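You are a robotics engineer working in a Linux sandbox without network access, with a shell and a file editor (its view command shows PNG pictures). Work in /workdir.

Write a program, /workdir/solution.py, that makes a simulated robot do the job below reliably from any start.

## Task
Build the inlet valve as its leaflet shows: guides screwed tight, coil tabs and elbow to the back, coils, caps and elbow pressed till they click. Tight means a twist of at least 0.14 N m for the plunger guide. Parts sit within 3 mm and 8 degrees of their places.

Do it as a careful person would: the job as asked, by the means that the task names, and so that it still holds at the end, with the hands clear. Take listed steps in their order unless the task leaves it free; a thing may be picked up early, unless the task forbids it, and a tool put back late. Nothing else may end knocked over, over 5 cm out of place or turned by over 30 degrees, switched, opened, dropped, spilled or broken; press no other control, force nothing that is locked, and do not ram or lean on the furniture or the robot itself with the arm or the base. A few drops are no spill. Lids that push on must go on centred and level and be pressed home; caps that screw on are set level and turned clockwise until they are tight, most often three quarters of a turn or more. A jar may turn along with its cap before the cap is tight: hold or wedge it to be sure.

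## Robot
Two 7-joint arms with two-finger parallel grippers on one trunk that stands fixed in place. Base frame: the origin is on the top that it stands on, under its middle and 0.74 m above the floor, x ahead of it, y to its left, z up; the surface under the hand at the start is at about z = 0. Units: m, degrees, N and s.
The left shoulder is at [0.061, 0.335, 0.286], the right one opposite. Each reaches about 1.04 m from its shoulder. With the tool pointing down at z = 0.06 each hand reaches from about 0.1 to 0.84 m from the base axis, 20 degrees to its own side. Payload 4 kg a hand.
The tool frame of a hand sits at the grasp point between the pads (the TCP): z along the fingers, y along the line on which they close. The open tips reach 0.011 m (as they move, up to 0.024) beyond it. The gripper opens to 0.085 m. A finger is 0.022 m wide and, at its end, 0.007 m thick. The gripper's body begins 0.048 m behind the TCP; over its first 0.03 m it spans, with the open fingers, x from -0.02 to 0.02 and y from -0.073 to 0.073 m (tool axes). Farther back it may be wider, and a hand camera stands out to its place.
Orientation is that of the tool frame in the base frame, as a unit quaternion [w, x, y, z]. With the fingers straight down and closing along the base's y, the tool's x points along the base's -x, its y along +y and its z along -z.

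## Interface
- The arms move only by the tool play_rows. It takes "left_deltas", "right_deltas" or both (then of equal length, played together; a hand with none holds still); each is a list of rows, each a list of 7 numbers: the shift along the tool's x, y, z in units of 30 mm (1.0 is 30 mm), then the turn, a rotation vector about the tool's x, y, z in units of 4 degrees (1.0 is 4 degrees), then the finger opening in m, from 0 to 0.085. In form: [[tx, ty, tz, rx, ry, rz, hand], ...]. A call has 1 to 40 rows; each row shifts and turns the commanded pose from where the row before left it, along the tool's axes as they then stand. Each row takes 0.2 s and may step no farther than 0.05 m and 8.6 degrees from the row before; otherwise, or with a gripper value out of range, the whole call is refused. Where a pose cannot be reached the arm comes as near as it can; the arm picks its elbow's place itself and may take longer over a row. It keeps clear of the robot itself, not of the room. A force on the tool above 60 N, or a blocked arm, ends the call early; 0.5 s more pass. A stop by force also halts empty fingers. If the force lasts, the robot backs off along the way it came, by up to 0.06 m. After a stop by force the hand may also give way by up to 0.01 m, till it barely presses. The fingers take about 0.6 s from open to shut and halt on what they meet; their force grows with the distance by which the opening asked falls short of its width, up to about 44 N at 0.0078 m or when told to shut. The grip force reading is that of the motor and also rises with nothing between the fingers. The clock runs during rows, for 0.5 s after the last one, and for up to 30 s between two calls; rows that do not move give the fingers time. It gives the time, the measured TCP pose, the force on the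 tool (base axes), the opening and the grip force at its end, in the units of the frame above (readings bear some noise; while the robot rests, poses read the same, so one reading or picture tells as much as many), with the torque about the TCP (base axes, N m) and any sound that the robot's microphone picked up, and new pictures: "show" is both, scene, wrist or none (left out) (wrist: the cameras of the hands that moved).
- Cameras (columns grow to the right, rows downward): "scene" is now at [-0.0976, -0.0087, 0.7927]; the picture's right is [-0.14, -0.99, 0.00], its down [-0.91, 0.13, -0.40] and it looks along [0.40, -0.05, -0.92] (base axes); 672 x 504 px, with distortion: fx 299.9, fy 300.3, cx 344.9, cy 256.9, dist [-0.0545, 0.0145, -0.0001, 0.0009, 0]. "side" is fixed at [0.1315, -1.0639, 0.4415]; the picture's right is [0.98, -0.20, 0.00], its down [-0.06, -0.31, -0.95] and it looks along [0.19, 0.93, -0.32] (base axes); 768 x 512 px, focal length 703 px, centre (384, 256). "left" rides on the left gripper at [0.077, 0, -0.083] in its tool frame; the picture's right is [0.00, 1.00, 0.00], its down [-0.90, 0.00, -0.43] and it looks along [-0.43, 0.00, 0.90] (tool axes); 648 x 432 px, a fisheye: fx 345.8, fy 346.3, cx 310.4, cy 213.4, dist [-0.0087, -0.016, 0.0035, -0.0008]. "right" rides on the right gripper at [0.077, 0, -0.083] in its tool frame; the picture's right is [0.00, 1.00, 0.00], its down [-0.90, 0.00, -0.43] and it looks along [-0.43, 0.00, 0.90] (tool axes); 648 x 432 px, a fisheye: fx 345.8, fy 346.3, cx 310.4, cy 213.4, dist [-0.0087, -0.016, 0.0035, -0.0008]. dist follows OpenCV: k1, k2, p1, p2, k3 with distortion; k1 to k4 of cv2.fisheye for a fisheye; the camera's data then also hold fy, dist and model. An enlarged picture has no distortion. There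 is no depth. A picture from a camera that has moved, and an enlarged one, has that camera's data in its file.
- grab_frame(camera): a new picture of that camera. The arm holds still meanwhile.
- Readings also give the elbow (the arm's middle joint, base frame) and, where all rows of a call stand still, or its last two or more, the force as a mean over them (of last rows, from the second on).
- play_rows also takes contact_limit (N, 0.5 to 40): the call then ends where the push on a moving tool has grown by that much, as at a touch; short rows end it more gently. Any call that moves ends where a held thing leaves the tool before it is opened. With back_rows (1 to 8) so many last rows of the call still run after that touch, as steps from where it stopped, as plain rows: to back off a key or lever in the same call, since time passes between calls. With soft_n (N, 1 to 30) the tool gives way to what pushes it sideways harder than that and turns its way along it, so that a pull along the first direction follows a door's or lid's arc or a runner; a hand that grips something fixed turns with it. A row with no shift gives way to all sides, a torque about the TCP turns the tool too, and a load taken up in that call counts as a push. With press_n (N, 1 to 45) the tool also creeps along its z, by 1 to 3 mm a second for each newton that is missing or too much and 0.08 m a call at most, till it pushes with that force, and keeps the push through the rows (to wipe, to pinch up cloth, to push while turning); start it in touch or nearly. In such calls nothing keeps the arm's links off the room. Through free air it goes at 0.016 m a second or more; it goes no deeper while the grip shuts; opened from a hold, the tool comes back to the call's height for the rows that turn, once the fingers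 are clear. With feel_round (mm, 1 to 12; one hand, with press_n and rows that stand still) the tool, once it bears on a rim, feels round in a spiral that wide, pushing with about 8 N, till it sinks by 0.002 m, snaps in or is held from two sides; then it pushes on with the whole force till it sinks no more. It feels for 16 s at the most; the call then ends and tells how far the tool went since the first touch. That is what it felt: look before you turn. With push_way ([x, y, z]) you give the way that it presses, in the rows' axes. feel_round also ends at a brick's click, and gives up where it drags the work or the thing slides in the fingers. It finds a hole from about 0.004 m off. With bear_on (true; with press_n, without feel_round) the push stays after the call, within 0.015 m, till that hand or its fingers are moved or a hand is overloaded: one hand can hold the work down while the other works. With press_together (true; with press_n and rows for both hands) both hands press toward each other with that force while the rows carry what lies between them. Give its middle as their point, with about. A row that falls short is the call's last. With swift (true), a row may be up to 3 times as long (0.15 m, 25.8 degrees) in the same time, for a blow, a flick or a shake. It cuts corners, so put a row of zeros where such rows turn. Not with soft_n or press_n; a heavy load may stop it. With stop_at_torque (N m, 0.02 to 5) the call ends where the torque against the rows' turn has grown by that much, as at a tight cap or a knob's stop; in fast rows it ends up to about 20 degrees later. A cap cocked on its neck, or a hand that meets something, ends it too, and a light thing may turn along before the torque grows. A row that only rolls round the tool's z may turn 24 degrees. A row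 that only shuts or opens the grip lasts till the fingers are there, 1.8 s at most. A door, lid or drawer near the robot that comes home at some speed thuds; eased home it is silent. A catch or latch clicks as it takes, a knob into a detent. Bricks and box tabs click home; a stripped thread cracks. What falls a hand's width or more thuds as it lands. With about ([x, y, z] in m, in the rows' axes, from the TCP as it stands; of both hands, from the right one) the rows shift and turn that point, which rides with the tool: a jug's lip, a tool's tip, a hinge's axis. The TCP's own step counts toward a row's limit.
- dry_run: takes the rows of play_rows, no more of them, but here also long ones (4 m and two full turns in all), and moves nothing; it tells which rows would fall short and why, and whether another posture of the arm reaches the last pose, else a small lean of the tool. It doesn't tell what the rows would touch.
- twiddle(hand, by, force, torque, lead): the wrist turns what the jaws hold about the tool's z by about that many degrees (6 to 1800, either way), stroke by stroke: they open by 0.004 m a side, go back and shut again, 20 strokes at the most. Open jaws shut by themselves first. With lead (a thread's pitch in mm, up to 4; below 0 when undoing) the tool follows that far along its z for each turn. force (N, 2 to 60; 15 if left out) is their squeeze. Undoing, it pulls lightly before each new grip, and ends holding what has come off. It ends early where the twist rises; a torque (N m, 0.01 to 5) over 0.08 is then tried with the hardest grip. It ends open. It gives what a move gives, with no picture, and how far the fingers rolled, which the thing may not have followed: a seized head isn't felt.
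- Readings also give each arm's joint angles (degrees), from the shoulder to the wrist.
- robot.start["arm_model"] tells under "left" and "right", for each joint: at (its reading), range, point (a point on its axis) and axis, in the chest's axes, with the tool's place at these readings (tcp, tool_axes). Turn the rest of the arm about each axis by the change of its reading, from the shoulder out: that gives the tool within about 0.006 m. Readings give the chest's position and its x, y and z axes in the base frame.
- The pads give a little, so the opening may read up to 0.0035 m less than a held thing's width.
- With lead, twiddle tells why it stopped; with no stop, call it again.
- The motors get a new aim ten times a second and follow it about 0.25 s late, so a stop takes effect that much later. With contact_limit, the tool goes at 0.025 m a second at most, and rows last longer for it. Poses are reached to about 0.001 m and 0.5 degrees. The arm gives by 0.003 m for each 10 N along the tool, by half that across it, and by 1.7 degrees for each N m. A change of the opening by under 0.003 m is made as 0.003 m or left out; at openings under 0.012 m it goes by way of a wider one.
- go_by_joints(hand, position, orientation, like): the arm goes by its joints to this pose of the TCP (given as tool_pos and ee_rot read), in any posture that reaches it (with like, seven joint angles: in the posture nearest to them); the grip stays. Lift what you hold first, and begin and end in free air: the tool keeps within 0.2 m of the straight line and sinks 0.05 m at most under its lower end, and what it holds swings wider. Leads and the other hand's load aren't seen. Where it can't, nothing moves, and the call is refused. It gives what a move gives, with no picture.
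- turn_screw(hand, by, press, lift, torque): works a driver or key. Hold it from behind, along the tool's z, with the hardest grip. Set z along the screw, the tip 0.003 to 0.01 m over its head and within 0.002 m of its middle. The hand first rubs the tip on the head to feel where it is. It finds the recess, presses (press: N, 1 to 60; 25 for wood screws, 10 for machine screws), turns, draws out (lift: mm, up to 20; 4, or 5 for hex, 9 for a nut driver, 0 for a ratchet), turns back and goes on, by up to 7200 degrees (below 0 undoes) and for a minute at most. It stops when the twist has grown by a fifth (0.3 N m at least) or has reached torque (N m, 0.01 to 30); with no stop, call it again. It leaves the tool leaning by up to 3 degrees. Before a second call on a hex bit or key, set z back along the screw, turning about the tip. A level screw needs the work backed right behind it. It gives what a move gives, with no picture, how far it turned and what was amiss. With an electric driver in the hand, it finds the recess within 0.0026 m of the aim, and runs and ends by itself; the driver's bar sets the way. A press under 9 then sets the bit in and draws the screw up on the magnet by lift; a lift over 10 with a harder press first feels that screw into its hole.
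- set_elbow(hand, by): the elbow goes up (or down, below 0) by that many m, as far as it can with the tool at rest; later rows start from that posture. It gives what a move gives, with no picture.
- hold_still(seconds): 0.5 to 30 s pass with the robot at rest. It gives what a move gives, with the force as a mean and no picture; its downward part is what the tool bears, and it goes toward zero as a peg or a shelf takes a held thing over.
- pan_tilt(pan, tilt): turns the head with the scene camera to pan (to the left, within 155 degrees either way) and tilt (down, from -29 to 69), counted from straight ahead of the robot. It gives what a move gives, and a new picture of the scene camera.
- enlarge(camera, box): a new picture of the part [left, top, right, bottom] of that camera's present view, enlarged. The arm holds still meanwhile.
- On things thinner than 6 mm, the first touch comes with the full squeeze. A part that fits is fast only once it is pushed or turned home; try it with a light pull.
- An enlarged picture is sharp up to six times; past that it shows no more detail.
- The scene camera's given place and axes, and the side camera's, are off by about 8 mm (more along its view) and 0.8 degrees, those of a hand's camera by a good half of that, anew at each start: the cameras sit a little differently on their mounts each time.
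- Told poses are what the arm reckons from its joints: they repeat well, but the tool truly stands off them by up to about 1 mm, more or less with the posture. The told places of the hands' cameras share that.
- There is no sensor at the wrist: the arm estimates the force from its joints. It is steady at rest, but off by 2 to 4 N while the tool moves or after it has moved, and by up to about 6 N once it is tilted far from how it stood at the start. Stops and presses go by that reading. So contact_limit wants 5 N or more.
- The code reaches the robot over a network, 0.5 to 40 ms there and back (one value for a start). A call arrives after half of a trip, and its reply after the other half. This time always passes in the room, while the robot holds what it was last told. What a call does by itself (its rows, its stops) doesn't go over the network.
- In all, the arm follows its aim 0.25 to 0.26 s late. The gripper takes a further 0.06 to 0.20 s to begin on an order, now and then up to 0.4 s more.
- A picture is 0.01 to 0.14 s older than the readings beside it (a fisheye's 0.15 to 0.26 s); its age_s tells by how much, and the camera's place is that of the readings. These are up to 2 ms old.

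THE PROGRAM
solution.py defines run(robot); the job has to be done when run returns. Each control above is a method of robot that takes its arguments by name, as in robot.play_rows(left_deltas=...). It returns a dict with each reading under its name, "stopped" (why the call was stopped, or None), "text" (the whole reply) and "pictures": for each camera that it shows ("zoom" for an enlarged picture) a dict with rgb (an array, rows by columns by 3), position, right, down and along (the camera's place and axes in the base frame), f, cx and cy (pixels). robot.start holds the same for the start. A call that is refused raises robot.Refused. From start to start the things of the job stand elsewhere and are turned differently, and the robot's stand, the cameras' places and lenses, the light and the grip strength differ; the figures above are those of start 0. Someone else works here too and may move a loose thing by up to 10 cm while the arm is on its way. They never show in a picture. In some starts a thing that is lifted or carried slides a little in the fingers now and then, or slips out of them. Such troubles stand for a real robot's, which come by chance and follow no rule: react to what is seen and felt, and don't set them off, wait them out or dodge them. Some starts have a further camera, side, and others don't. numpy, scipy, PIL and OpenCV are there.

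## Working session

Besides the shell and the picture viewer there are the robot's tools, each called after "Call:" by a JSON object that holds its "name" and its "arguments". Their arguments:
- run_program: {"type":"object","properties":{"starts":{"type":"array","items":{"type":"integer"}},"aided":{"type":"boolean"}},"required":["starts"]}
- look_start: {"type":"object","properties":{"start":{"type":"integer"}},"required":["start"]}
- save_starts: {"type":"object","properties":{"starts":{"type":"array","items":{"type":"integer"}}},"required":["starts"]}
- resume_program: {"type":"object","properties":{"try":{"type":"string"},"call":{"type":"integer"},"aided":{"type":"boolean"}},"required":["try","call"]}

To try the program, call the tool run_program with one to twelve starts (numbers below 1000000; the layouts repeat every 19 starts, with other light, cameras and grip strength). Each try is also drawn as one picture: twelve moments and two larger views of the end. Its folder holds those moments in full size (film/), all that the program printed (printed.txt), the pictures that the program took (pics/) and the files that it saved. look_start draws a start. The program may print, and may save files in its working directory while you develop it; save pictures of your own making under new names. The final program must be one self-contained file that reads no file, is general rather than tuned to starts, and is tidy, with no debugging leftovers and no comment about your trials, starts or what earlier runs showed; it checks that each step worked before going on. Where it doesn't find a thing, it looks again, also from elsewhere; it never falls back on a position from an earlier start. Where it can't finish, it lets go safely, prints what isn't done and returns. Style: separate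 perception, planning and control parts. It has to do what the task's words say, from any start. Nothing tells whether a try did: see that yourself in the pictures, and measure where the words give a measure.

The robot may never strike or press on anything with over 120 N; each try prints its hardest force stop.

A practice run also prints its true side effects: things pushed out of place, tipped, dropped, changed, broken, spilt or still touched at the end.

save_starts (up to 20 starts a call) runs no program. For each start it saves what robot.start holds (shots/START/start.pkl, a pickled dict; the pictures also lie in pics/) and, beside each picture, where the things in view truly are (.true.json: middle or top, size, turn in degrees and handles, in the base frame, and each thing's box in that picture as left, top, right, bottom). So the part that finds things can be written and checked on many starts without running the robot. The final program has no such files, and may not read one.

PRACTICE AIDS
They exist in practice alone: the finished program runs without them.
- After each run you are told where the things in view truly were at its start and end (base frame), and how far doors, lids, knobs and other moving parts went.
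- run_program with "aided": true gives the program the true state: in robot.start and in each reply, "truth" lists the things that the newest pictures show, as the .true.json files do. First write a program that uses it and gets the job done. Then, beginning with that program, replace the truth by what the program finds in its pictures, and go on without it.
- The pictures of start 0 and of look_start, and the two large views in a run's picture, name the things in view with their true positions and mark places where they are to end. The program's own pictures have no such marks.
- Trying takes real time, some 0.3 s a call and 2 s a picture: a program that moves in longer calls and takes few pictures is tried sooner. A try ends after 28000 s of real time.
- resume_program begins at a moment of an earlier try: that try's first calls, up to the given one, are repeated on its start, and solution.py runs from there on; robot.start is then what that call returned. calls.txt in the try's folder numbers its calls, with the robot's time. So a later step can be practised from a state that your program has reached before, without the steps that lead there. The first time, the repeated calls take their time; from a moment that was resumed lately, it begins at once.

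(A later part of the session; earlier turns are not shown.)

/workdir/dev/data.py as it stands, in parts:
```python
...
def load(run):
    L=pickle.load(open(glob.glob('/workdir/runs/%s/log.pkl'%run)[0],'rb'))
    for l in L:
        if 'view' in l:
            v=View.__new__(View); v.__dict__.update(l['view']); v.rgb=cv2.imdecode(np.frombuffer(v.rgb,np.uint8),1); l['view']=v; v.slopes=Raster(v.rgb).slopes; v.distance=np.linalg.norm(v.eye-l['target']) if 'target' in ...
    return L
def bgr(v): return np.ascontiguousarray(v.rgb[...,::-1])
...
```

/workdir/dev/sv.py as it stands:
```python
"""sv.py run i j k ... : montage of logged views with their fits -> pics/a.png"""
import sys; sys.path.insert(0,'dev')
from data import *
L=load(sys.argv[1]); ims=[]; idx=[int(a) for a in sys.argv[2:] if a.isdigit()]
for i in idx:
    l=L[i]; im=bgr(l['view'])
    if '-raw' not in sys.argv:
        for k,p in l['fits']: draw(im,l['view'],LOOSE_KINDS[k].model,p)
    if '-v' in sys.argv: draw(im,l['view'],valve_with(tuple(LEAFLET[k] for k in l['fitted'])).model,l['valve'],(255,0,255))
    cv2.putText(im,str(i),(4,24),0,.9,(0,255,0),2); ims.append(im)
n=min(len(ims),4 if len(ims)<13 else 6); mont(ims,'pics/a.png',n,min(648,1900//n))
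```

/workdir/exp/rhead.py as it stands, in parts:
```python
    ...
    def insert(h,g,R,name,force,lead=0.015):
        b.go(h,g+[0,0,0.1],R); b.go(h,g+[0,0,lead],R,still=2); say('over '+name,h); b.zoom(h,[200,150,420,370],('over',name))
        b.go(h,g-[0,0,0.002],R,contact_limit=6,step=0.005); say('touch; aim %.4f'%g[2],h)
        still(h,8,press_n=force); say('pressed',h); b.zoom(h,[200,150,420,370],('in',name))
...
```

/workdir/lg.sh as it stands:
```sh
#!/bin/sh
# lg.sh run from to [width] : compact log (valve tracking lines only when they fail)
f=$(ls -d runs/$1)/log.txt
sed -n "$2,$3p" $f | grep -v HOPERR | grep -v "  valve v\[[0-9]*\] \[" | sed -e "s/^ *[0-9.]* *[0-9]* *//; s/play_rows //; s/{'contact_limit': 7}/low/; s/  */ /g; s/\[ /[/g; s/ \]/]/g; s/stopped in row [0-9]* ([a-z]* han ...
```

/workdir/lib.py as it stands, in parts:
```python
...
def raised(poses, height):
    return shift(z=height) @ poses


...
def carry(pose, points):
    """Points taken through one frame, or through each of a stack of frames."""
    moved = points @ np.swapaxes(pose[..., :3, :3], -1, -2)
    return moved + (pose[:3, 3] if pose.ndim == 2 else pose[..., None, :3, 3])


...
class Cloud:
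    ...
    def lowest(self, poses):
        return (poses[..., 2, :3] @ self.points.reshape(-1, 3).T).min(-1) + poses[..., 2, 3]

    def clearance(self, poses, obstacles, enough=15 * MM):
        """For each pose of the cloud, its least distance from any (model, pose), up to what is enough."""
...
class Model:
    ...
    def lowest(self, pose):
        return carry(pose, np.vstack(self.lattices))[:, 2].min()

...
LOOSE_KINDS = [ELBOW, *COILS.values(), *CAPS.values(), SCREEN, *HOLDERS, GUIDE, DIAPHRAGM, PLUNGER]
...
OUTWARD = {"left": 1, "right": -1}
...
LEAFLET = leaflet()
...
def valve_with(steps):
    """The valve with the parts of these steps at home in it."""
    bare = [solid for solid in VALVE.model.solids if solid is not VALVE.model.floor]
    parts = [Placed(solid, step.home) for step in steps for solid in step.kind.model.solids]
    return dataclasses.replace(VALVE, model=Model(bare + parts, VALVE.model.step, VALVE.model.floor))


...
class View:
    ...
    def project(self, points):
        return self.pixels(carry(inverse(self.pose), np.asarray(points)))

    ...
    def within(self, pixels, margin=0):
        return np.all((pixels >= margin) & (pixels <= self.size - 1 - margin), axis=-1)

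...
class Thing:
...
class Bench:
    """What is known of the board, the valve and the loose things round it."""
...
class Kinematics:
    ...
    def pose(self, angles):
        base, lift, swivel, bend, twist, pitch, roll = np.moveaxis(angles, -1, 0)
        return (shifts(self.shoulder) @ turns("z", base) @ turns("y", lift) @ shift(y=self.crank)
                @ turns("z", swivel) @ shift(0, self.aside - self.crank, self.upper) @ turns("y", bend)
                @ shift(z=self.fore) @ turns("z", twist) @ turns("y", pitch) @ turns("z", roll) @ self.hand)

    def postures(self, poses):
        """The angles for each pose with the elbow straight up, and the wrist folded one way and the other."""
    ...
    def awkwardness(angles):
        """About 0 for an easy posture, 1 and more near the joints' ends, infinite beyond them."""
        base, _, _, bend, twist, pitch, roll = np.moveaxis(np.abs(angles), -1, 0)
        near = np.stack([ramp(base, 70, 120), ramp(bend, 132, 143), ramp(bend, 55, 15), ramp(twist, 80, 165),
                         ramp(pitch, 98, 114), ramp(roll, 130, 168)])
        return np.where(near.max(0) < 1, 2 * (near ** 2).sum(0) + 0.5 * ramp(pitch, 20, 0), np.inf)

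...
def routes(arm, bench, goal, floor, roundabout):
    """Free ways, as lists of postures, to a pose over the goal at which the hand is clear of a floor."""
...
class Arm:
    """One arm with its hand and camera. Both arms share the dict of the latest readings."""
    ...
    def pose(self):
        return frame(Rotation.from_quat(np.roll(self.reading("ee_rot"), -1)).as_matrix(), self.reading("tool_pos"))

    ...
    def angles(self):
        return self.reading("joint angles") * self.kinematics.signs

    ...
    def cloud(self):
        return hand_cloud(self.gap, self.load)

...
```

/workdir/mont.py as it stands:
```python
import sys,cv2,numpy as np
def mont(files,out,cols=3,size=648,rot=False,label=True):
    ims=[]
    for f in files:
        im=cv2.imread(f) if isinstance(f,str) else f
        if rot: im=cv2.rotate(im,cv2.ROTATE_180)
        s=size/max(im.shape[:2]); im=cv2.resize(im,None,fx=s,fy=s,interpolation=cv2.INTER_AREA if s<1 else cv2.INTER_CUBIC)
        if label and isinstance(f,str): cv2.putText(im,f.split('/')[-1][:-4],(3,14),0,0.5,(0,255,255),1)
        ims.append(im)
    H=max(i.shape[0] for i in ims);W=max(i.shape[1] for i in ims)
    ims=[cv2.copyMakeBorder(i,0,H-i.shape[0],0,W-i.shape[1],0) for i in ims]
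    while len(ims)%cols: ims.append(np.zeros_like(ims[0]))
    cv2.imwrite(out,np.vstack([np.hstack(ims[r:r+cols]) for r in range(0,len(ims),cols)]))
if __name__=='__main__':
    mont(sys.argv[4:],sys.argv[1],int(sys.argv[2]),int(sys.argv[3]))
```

View /workdir/pics/a.png

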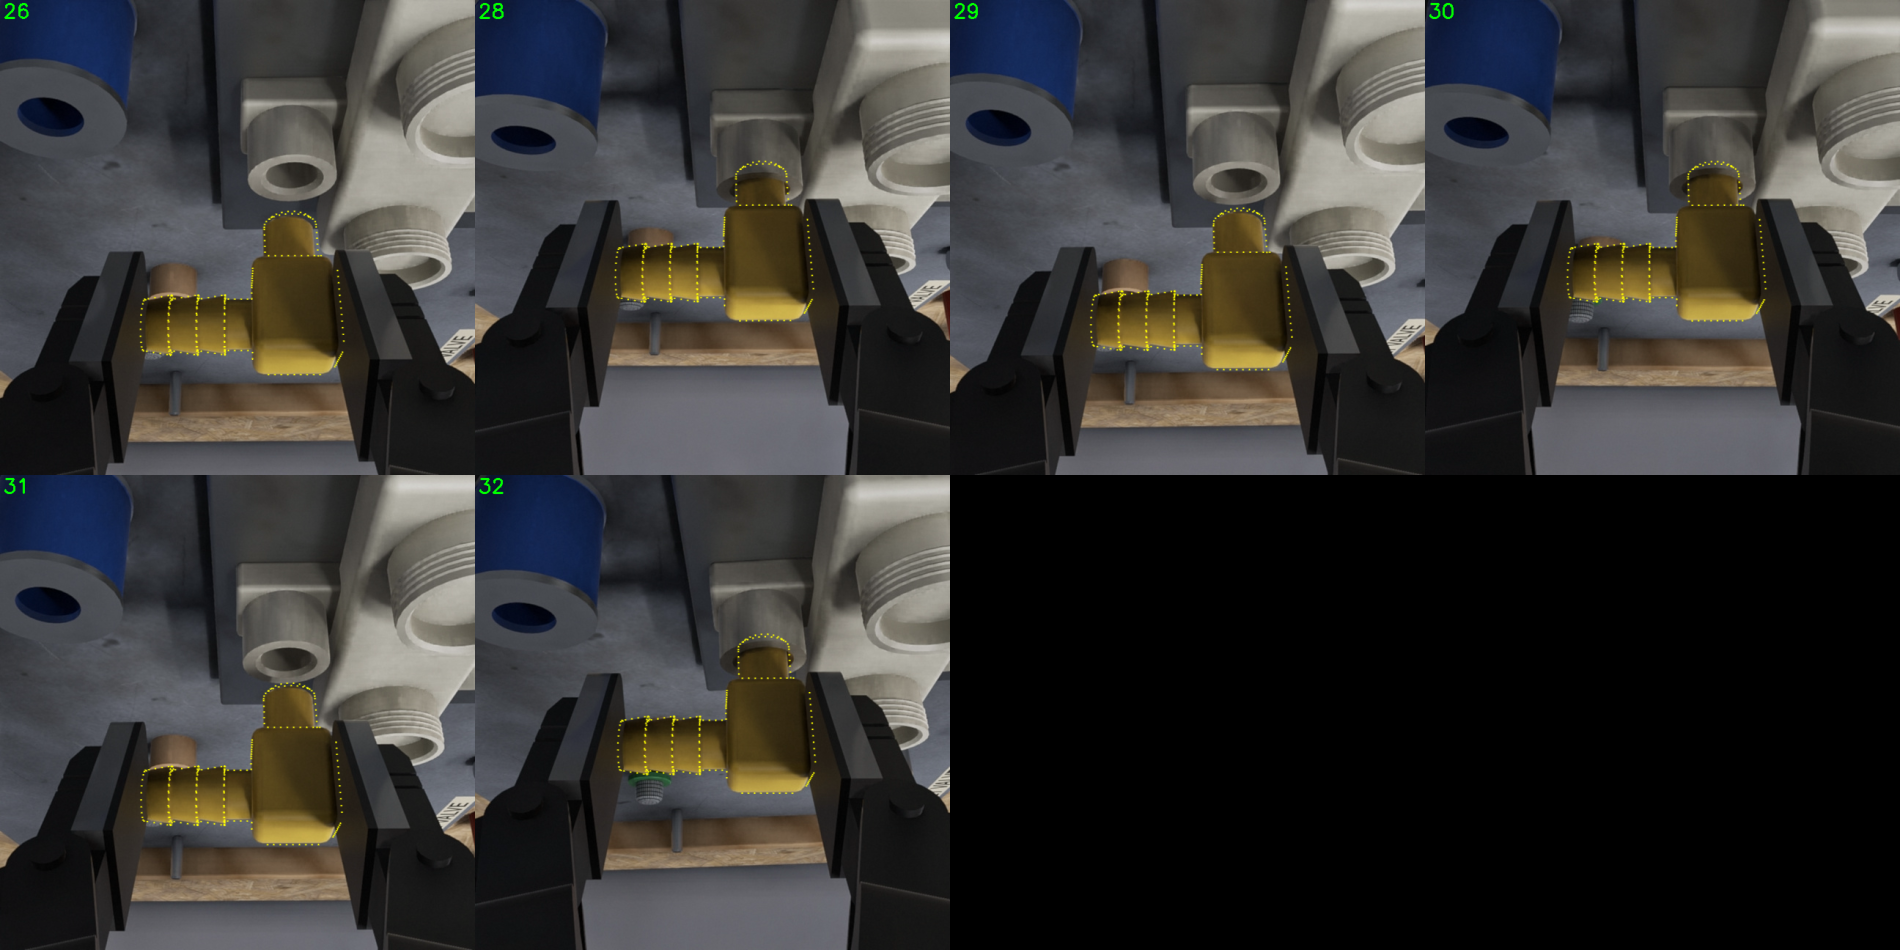

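```bash
cd /workdir && ./lg.sh 026_start84 236 256 170 | grep -v SWIV; echo; ./lg.sh 026_start84 308 322 170; echo 87; ./lg.sh 026_start87 10 26 170; ./lg.sh 026_start87 212 246 170; echo 88; ./lg.sh 026_start88 200 216 170; grep -n "STOP" runs/026_start88/log.txt | grep -v "force on the tool changed\|twiddle\|feel_round\|stop_at" | cut -c1-250; cat dev/loads.py
```

```text
seated v[86, 87] guide@[287.4 5.1 76.8] sup 0.49 sh 0.46 TRUE [287 4 78.] tilt 0 yaw 16.0
misfit [0.1 0.2] [0.3 0.]
=== DO guide (blue seat) attempt 0 call 502 MB 293
study v[88, 89] guide@[256.2 -272.4 25.] tilt 105 hd -120 sup 0.62 sh 0.49
plan right final False lean 40/65 open 29.1/29.1 cost 4.5 goal [422.7 -130 11.] grip [-18 0.2 43.5] TRUE [255 -273 25.] tilt 106 yaw 112.0
grip 29.1 -> 28.8 g 0.0 F [-0.8 -0.2 0.5] Tz 0.22
hoverfit v[90] [0.4 2 0.] 0.76 was 0.62
#516 r low [265.8 -254 38.2] F [2 -0.4 1.1] Tz 0.03 w 28.8 g 0.1 
lower [0.4 0.5 0.2 0.1 -0.1 0.1]
grip 4.1 -> 13.2 g 45.1 F [2.2 -0.4 1.2] Tz 0.03
#518 r {} [265.6 -253.7 81.2] F [0.3 -0.1 0.3] Tz 0.04 w 3.6 g 0.1 STOP the held thing left the tool; the comma 
!!! SETBACK the guide did not come up call 518
grip 29.1 -> 29.6 g 0.0 F [0.1 -2.2 -0.6] Tz 0.11
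=== DO guide (blue seat) attempt 1 call 521 MB 293
study v[93, 94] guide@[258.8 -252 24.9] tilt 107 hd -120 sup 0.64 sh 0.50
stock wanting {}
study v[95, 96] guide@[258.8 -252.6 24.9] tilt 105 hd -120 sup 0.45 sh 0.50
plan right final False lean 35/70 open 29.1/29.1 cost 4.7 goal [442.2 30.1 11.] grip [-19.2 -0.3 42.2] TRUE [257 -253 25.] tilt 106 yaw 108.0
grip 29.1 -> 29.6 g 0.0 F [-1.8 0.3 0.1] Tz -0.09
hoverfit v[97] [-0 1.5 0.] 0.77 was 0.45

=== DO red coil (red seat) attempt 0 call 639 MB 321
study v[108, 109] red coil@[198.6 -359.7 27.] tilt 0 hd 134 sup 0.54 sh 0.59
plan left final True lean 0/0 open 48.0/48.0 cost 2.6 goal [287.9 4.8 69.5] grip [0 0 30.9] TRUE [197 -360 27.] tilt 0 yaw 44.0
grip 48.0 -> 48.4 g 0.0 F [0.1 0 1.1] Tz 0.34
hoverfit v[110] [-0.5 -0.6 -0.] 0.56 was 0.54
#658 l low [203.8 -365.8 40.9] F [0.2 0.7 0.9] Tz 0.32 w 48.4 g 0.0 
lower [-0.2 -0.2 1 0 -0.1 0.3]
grip 23.0 -> 30.8 g 52.0 F [-0.7 -0.8 1.9] Tz 0.23
!!! SETBACK the left arm finds no way to its goal call 665
#672 l low [263.5 -230.5 41.7] F [1.5 -0.2 2.3] Tz 0.33 w 30.8 g 52.5 STOP 
lower [0.1 -0 -5.8 0 -0 0.]
grip 48.0 -> 48.0 g 0.1 F [1.3 -0.1 2.] Tz 0.32
=== DO red coil (red seat) attempt 1 call 674 MB 321
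87
plan right final True lean 25/65 open 57.2/51.2 cost 4.8 goal [317.9 70.6 36.] grip [11.6 -18.1 33.4] TRUE [412 46 20.] tilt 90 yaw -161.0
grip 57.2 -> 57.2 g 0.0 F [0.9 0.4 -0.2] Tz -0.1
hoverfit v[21] [0.2 1 -0.] 0.67 was 0.7
#76 r low [419.8 33.3 41.5] F [-2.1 -0.1 1.4] Tz 0.01 w 57.2 g 0.1 
lower [-0.3 -0.2 -0.1 0.3 0.1 -0.1]
grip 32.2 -> 41.2 g 51.0 F [-2.1 0 1.6] Tz 0.01
#79 r {} [419.9 33.5 102.1] F [-1.3 0 -2.1] Tz -0.02 w 32.4 g 0.1 STOP the held thing left the tool; the comma 
load v[22] None None None true-it [66.7 -103.3 -35.7] tilt 180/0
!!! SETBACK the elbow cannot be made out in the fingers call 84
grip 57.2 -> 57.6 g 0.0 F [-1.8 -1.4 -2.2] Tz -0.07
=== DO elbow (outlet) attempt 1 call 87 MB 290
seated v[23, 24] None TRUE [433 10 28.] tilt 180 yaw -61.0
stock wanting {}
study v[27, 28] elbow@[432.2 11.3 28.1] tilt 179 hd -150 sup 0.66 sh 0.46
plan right final False lean 29/60 open 57.2/57.2 cost 10.8 goal [428.7 -8.3 19.2] grip [11.6 14.9 7.1] TRUE [433 10 28.] tilt 180 yaw -61.0
grip 29.9 -> 35.6 g 30.6 F [-0.2 1.2 0.1] Tz -0.03
grip 43.4 -> 43.6 g 0.0 F [1.4 1.5 0.1] Tz 0.02
seated v[90, 91] guide@[286.1 104.8 78.4] sup 0.55 sh 0.49 TRUE [287 104 78.] tilt 0 yaw -115.0
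misfit [0.3 0.5] [0.3 0.]
=== DO guide (blue seat) attempt 0 call 518 MB 311
study v[92, 93] guide@[139.5 -20.3 13.9] tilt 106 hd 165 sup 0.50 sh 0.22
plan right final False lean 36/70 open 29.1/29.1 cost 4.2 goal [439.6 -169.6 11.] grip [-19.2 -0.1 42.2] TRUE [141 -21 14.] tilt 106 yaw -67.0
grip 29.1 -> 28.8 g 0.1 F [-0.2 1.9 0.1] Tz 0.1
hoverfit v[94] [-1.2 0.9 0.] 0.42 was 0.5
#532 r low [155.3 -24.4 33.5] F [-1.3 0.6 1.] Tz 0.05 w 30.0 g 3.4 STOP 
lower [-3 0.2 -3.7 -0 -0.2 -0.2]
!!! SETBACK the hand met something on its way down to the guide call 532
=== DO guide (blue seat) attempt 1 call 533 MB 311
study v[95, 96] 
stock wanting {guide: 1}
study v[107, 108] red cap@[153.2 384.4 16.4] tilt 89 hd -179 sup 0.64 sh 0.65; diaphragm@[197 369.8 20.4] tilt 116 hd 180 sup 0.35 sh 0.26
study v[109, 110] 
study v[111, 112] red cap@[153.6 384.1 16.7] tilt 88 hd -179 sup 0.51 sh 0.72
stock wanting {guide: 1}
stock wanting {guide: 1}
#636 l go_by_joints {} [146.5 -115.3 195.1] F [-1.6 -0.7 0.5] Tz -0.02 w 24.4 g 0.1 HEARD thud 
stock wanting {guide: 1}
stock wanting {guide: 1}
study v[153, 154] red cap@[153.3 384.2 16.4] tilt 89 hd -180 sup 0.55 sh 0.74; diaphragm@[197.4 373 20.3] tilt 115 hd -180 sup 0.28 sh 0.18
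study v[155, 156] diaphragm@[197.7 325 20.4] tilt 116 hd -180 sup 0.33 sh 0.20
stock wanting {guide: 1}
stock wanting {guide: 1}
study v[177, 178] red cap@[152.8 384.3 16.4] tilt 89 hd 180 sup 0.62 sh 0.68; diaphragm@[195.3 327.4 19.8] tilt 109 hd 180 sup 0.33 sh 0.12; diaphragm@[195.5 352.2 19.9] 
stock wanting {guide: 1}
!!! SETBACK no guide is to be seen call 800
88
grip 29.9 -> 35.9 g 32.3 F [-2.5 -0.1 4.] Tz -0.04
grip 43.4 -> 44.1 g 0.0 F [0.2 1.6 -0.3] Tz -0.01
seated v[94, 95] guide@[287 54.7 77.4] tilt 0 hd 1 sup 0.48 sh 0.42 TRUE [287 54 78.] tilt 0 yaw 58.0
misfit [0.2 0.3] [0.1 0.]
=== DO guide (blue seat) attempt 0 call 468 MB 321
study v[96, 97] guide@[229.8 205.4 24.8] tilt 106 hd -105 sup 0.61 sh 0.49; red cap@[139.9 266.7 16.5] sup 0.73 sh 0.63
plan left final False lean 66/40 open 29.1/29.1 cost 5.7 goal [222.6 162.1 11.] grip [-14.8 0.7 47.9] TRUE [229 205 25.] tilt 106 yaw 135.0
grip 29.1 -> 28.8 g 0.1 F [0.9 2.4 -0.5] Tz 0.03
!!! SETBACK the left arm finds no way to its goal call 477
=== DO guide (blue seat) attempt 1 call 478 MB 321
study v[98, 99] guide@[229.6 205.1 24.9] tilt 106 hd -105 sup 0.47 sh 0.48
plan left final False lean 66/40 open 29.1/29.1 cost 6.3 goal [442.5 101.7 11.] grip [-14.8 0.7 47.9] TRUE [229 205 25.] tilt 106 yaw 135.0
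grip 29.1 -> 28.8 g 0.0 F [1.6 2.1 1.] Tz -0.01
hoverfit v[100] [-0.3 0.4 0.] 0.71 was 0.47
#494 l low [232 227.1 35.2] F [1.7 2.3 1.4] Tz -0.24 w 28.8 g 0.1 
54: 307.0   35   #157 l play_rows {'press_n': 45} [318.9  19.8  93. ] F [1.1 2.6 2.6] Tz -0.01 w 0.0 g 44.9 STOP stopped in row 3 (left hand): the force on the tool passed its limit a HEARD snap 
"""collect all in-hand views with truth -> dev/loads.pkl"""
import sys; sys.path.insert(0,'dev')
from data import *
import os
out=[]
for d in sorted(glob.glob('runs/02[2-9]_*/log.pkl')+glob.glob('runs/03*/log.pkl')):
    run=d.split('/')[1]; L=pickle.load(open(d,'rb')); first=None; n=0
    for i,l in enumerate(L):
        if not l['load']: first=None; continue
        if first is None or first[0]!=l['load'][0]: first=l['load']; n+=1
        k=LOOSE_KINDS[first[0]]; tool=l['view']['tool']; nom=Thing(k,tool@first[1]); c=box_centre(nom)
        T=[t for t in l['truth'] or [] if NAMES.get(t['name']) is k]
        t=min(T,key=lambda t:np.linalg.norm(c-t['centre']),default=None)
        if t is None: continue
        out.append(dict(run=run,i=i,n=n,l=l,nominal=first[1],t=t,off=(t['centre']-c)@tool[:3,:3],tilt=nom.tilt,down=-tool[2,:3]))
pickle.dump(out,open('dev/loads.pkl','wb')); print(len(out))
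for o in out:
    if np.abs(o['off']).max()>.0018 or abs(o['t']['tilt']-o['tilt'])>4 and abs(180-o['t']['tilt']-o['tilt'])>4:
        print(o['run'][-2:],o['n'],o['i'],LOOSE_KINDS[o['l']['load'][0]].name,(o['off']*1e3).round(1),o['t']['tilt'],round(o['tilt']),o['down'].round(1)[[0,2]])
```

```bash
cd /workdir && python3 dev/sv.py 026_start87 92 93 94 95 96 97 98 99 && python3 - <<'E'
import sys; sys.path.insert(0,'dev')
from data import *
L=pickle.load(open('runs/026_start87/log.pkl','rb'))
for i in range(92,125,1):
    print(i,L[i]['side'],[(t['centre'],t['tilt'],t['yaw']) for t in L[i]['truth'] or [] if t['name']=='plunger guide' and t['centre'][1]<.09])
E
```

```text
92 right [([0.141, -0.021, 0.014], 106, -67.0)]
93 right [([0.141, -0.021, 0.014], 106, -67.0)]
94 right [([0.141, -0.021, 0.014], 106, -67.0)]
95 right [([0.127, -0.024, 0.105], 81, -101.0)]
96 right [([0.139, -0.017, 0.106], 91, 17.0)]
97 right [([0.14, -0.023, 0.204], 71, -45.0)]
98 right [([0.179, -0.043, 0.199], 86, -133.0)]
99 right []
100 left [([0.362, -0.469, 0.455], 71, 105.0)]
101 left [([0.362, -0.469, 0.455], 71, 105.0)]
102 left [([0.362, -0.469, 0.455], 70, 105.0)]
103 left [([0.362, -0.469, 0.455], 71, 105.0)]
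104 left [([0.362, -0.469, 0.455], 71, 105.0)]
105 left [([0.362, -0.469, 0.455], 71, 105.0)]
106 left [([0.362, -0.469, 0.455], 71, 105.0)]
107 left [([0.362, -0.469, 0.456], 71, 105.0)]
108 left [([0.362, -0.469, 0.455], 71, 105.0)]
109 left [([0.362, -0.469, 0.455], 71, 105.0)]
110 left [([0.362, -0.469, 0.455], 71, 105.0)]
111 left [([0.362, -0.469, 0.455], 71, 105.0)]
112 left [([0.362, -0.469, 0.456], 71, 105.0)]
113 left [([0.362, -0.469, 0.455], 71, 105.0)]
114 left [([0.362, -0.469, 0.455], 71, 105.0)]
115 left [([0.362, -0.469, 0.455], 71, 105.0)]
116 left [([0.362, -0.469, 0.455], 71, 105.0)]
117 left [([0.362, -0.469, 0.455], 71, 105.0)]
118 left [([0.362, -0.469, 0.455], 71, 105.0)]
119 left [([0.362, -0.469, 0.455], 71, 105.0)]
120 left [([0.362, -0.469, 0.455], 71, 105.0)]
121 left [([0.362, -0.469, 0.455], 71, 105.0)]
122 left [([0.362, -0.469, 0.455], 71, 105.0)]
123 left [([0.362, -0.469, 0.455], 71, 105.0)]
124 left [([0.362, -0.469, 0.455], 71, 105.0)]
```

View /workdir/pics/a.png

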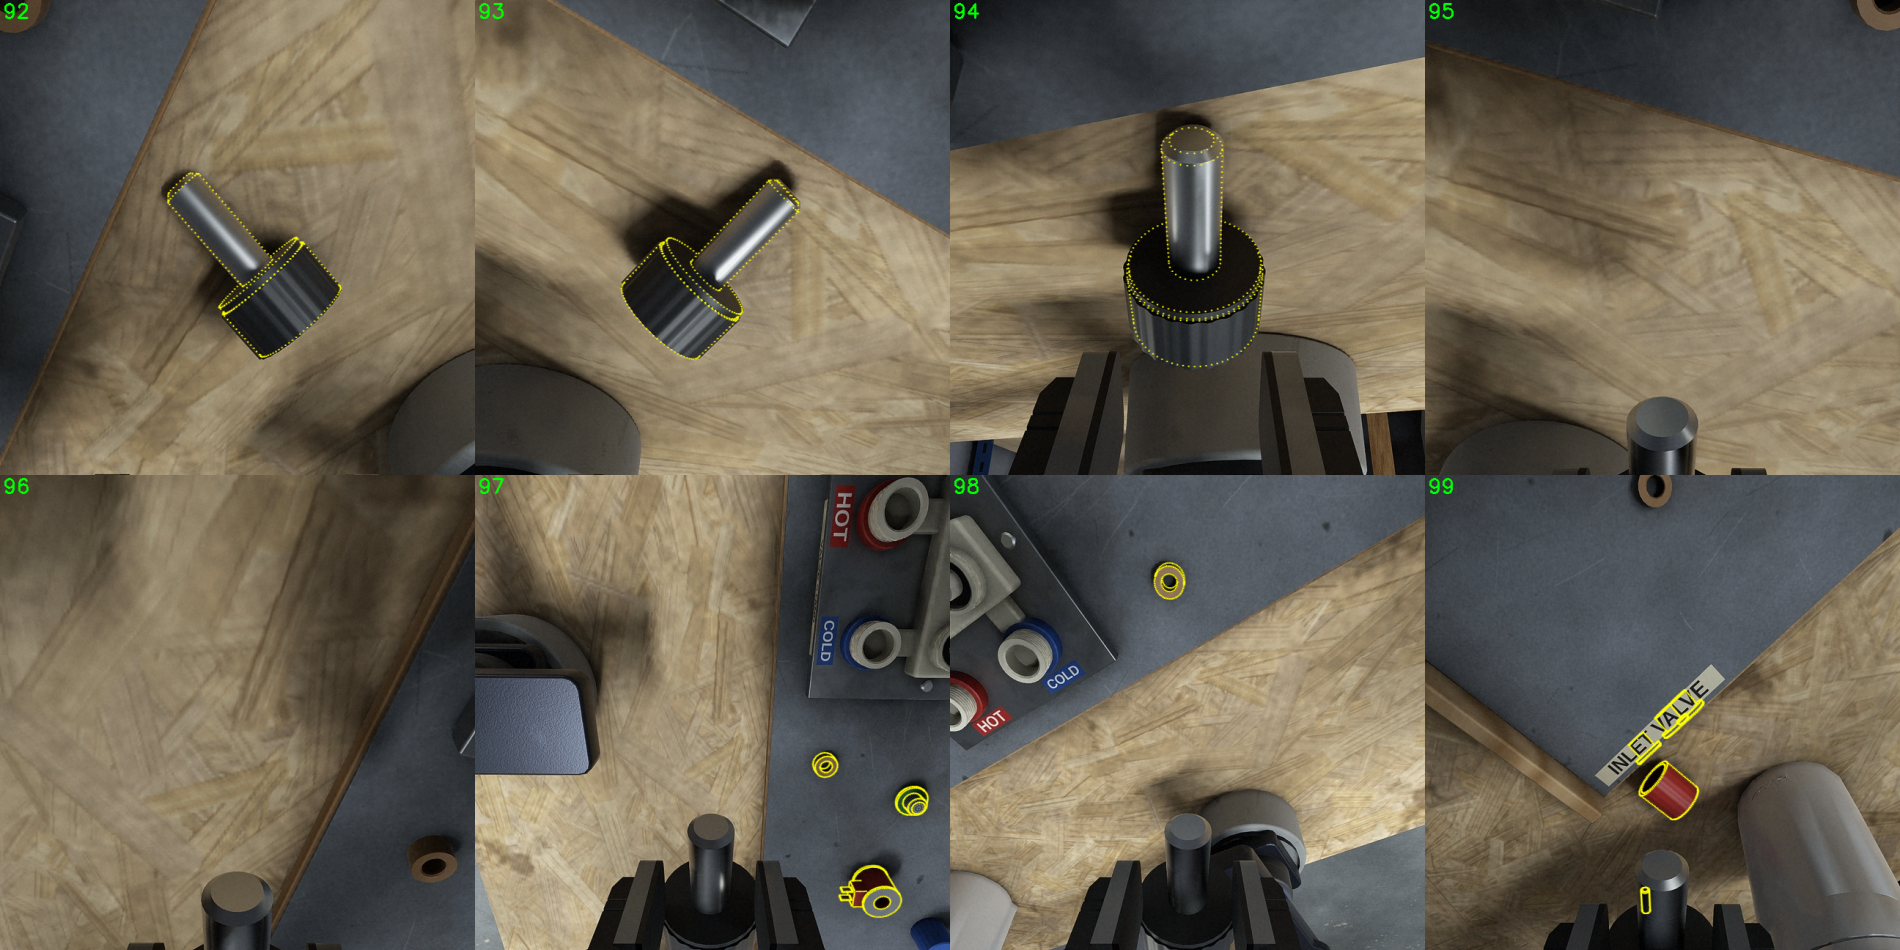

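```bash
cd /workdir && cat > dev/t_state.py <<'E'
import sys; sys.path.insert(0,'dev')
from data import *
import lib
class R: pass
def restore(run,st):
    rb=R(); rb.start=pickle.load(open('shots/0/start.pkl','rb')); rd=dict(st['readings'])
    arms=[Arm(rb,s,rd) for s in OUTWARD]
    for a,(o,h,l) in zip(arms,st['arms']): a.opening,a.held_width,a.load=o,h,l and Thing(LOOSE_KINDS[l[0]],l[1])
    bench=Bench(st['board'],Thing(valve_with(tuple(LEAFLET[k] for k in st['fitted'])),st['valve']),[Thing(LOOSE_KINDS[k],p) for k,p in st['loose']])
    return arms,bench
if __name__=='__main__':
  for run in sys.argv[1:]:
    for st in pickle.load(open('runs/%s/states.pkl'%run,'rb')):
        if 'no way to its' not in st['m']: continue
        arms,bench=restore(run,st); side,goal=st['goal']; arm=arms[side=='right']; K=arm.kinematics
        print(run,st['n'],side,arm.angles.round(),arm.pose[:3,3],'goal',goal[:3,3],K.postures(goal).round(),K.awkwardness(K.postures(goal)))
        kc=lib.keeps_clear
        def kc2(cloud,poses,obs,room=.012):
            r=kc(cloud,poses,obs,room)
            if not r: print('     blocked',[(g[[0,-1]].round(4),g.min().round(4),g.argmin(),len(g)) for g in (cloud.clearance(poses,[o]) for o in obs)])
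            return r
        lib.keeps_clear=kc2
        for floor in (.135,.22):
            print('  floor',floor,K.postures(raised(goal,max(0,floor-arm.cloud.lowest(goal)))).round())
            w=next(routes(arm,bench,goal,floor,True),None); print('  ->',w and np.round(w))
        lib.keeps_clear=kc
E
python3 dev/t_state.py 026_start84 026_start87 026_start88
```

```text
026_start84 665 left [-78.  73.   1.   2.  -1. 105.  -2.] [ 0.2032 -0.3636  0.1805] goal [0.288  0.0047 0.1444] [[-55.  24.  -0. 110.  -0.  46. 155.]
 [-55.  24.  -0. 110. 180. -46. -25.]] [0.8326    inf]
  floor 0.135 [[-55.  22.  -0. 108.  -0.  50. 155.]
 [-55.  22.  -0. 108. 180. -50. -25.]]
     blocked [(array([-0.0097,  0.015 ]), np.float64(-0.0252), np.int64(10), 84)]
     blocked [(array([-0.0097,  0.015 ]), np.float64(-0.0238), np.int64(6), 101)]
     blocked [(array([-0.0097,  0.015 ]), np.float64(-0.0228), np.int64(8), 92)]
     blocked [(array([-0.0097,  0.015 ]), np.float64(-0.0247), np.int64(4), 104)]
     blocked [(array([-0.0097,  0.015 ]), np.float64(-0.0283), np.int64(6), 84)]
     blocked [(array([-0.0097,  0.015 ]), np.float64(-0.0225), np.int64(5), 110)]
  -> None
  floor 0.22 [[-55.  15.  -0.  99.  -0.  65. 155.]
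 [-55.  15.  -0.  99. 180. -65. -25.]]
     blocked [(array([-0.0097,  0.015 ]), np.float64(-0.0158), np.int64(6), 84)]
     blocked [(array([-0.0097,  0.015 ]), np.float64(-0.0179), np.int64(4), 97)]
     blocked [(array([-0.0097,  0.015 ]), np.float64(-0.0168), np.int64(5), 88)]
     blocked [(array([-0.0097,  0.015 ]), np.float64(-0.0207), np.int64(3), 99)]
     blocked [(array([-0.0097,  0.015 ]), np.float64(-0.0224), np.int64(5), 84)]
     blocked [(array([-0.0097,  0.015 ]), np.float64(-0.0207), np.int64(5), 112)]
  -> None
026_start87 1568 right [76. 36.  2. 79. 24. 91. 42.] [0.0276 0.0978 0.2451] goal [-0.0167  0.1131  0.1193] [[101.  55.   0.  64.  -2.  95.  -3.]
 [101.  55.   0.  64. 178. -95. 177.]] [0.7742    inf]
  floor 0.135 [[ 101.   52.    0.   62.   -2.  100.   -4.]
 [ 101.   52.    0.   62.  178. -100.  176.]]
     blocked [(array([0.015 , 0.0142]), np.float64(-0.0642), np.int64(19), 26)]
     blocked [(array([0.015 , 0.0142]), np.float64(-0.0651), np.int64(49), 54)]
     blocked [(array([0.015 , 0.0142]), np.float64(-0.0703), np.int64(37), 42)]
     blocked [(array([0.015 , 0.0142]), np.float64(-0.0662), np.int64(67), 72)]
     blocked [(array([0.015 , 0.0142]), np.float64(-0.0696), np.int64(36), 41)]
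     blocked [(array([0.015 , 0.0142]), np.float64(-0.0474), np.int64(61), 76)]
  -> None
  floor 0.22 [[ 101.   48.    0.   54.   -2.  112.   -4.]
 [ 101.   48.    0.   54.  178. -112.  176.]]
     blocked [(array([0.015 , 0.0142]), np.float64(-0.0624), np.int64(19), 26)]
     blocked [(array([0.015 , 0.0142]), np.float64(-0.0657), np.int64(41), 46)]
     blocked [(array([0.015 , 0.0142]), np.float64(-0.07), np.int64(33), 38)]
     blocked [(array([0.015 , 0.0142]), np.float64(-0.0665), np.int64(67), 72)]
     blocked [(array([0.015 , 0.0142]), np.float64(-0.0697), np.int64(36), 41)]
     blocked [(array([0.015 , 0.0142]), np.float64(-0.05), np.int64(61), 77)]
  -> None
026_start88 477 left [-17.   5.  -0. 118. -12.  76. -28.] [0.2414 0.2079 0.2458] goal [0.2319 0.2275 0.0768] [[  42.   59.    0.  138.  -50.   54. -166.]
 [  42.   59.    0.  138.  130.  -54.   14.]] [2.4452 1.3767]
  floor 0.135 [[  42.   43.    0.  141.  -44.   63. -178.]
 [  42.   43.    0.  141.  136.  -63.    2.]]
  -> None
  floor 0.22 [[ 42.  25.   0. 138. -39.  79. 169.]
 [ 42.  25.   0. 138. 141. -79. -11.]]
  -> None
```

```bash
cd /workdir && python3 - <<'E'
import sys; sys.path.insert(0,'dev')
from data import *
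ims=[]
for run in ('026_start87','026_start76','026_start79','026_start83'):
    L=load(run); B=L[-1]['board']; c=carry(B,np.array([-.144,.29,.011]))
    best=min((l for l in L if l['view'].within(l['view'].project(c),90) and l['side']=='left'),key=lambda l:np.linalg.norm(l['view'].eye-c))
    v=best['view']; g=np.stack(np.broadcast_arrays(np.arange(-.11,-.18,-.0002)[:,None],np.arange(.38,.22,-.0002),.011),-1)
    im=cv2.remap(bgr(v),v.project(carry(B,g)).astype(np.float32),None,cv2.INTER_LINEAR)
    for k in range(0,800,50): cv2.line(im,(k,0),(k,8),(0,255,0))
    for k in range(0,350,50): cv2.line(im,(0,k),(8,k),(0,255,0))
    ims.append(im[:350,:800]); del L
cv2.imwrite('pics/a.png',np.vstack([np.hstack(ims[:2]),np.hstack(ims[2:])]))
E
```

```text
(no output)
```

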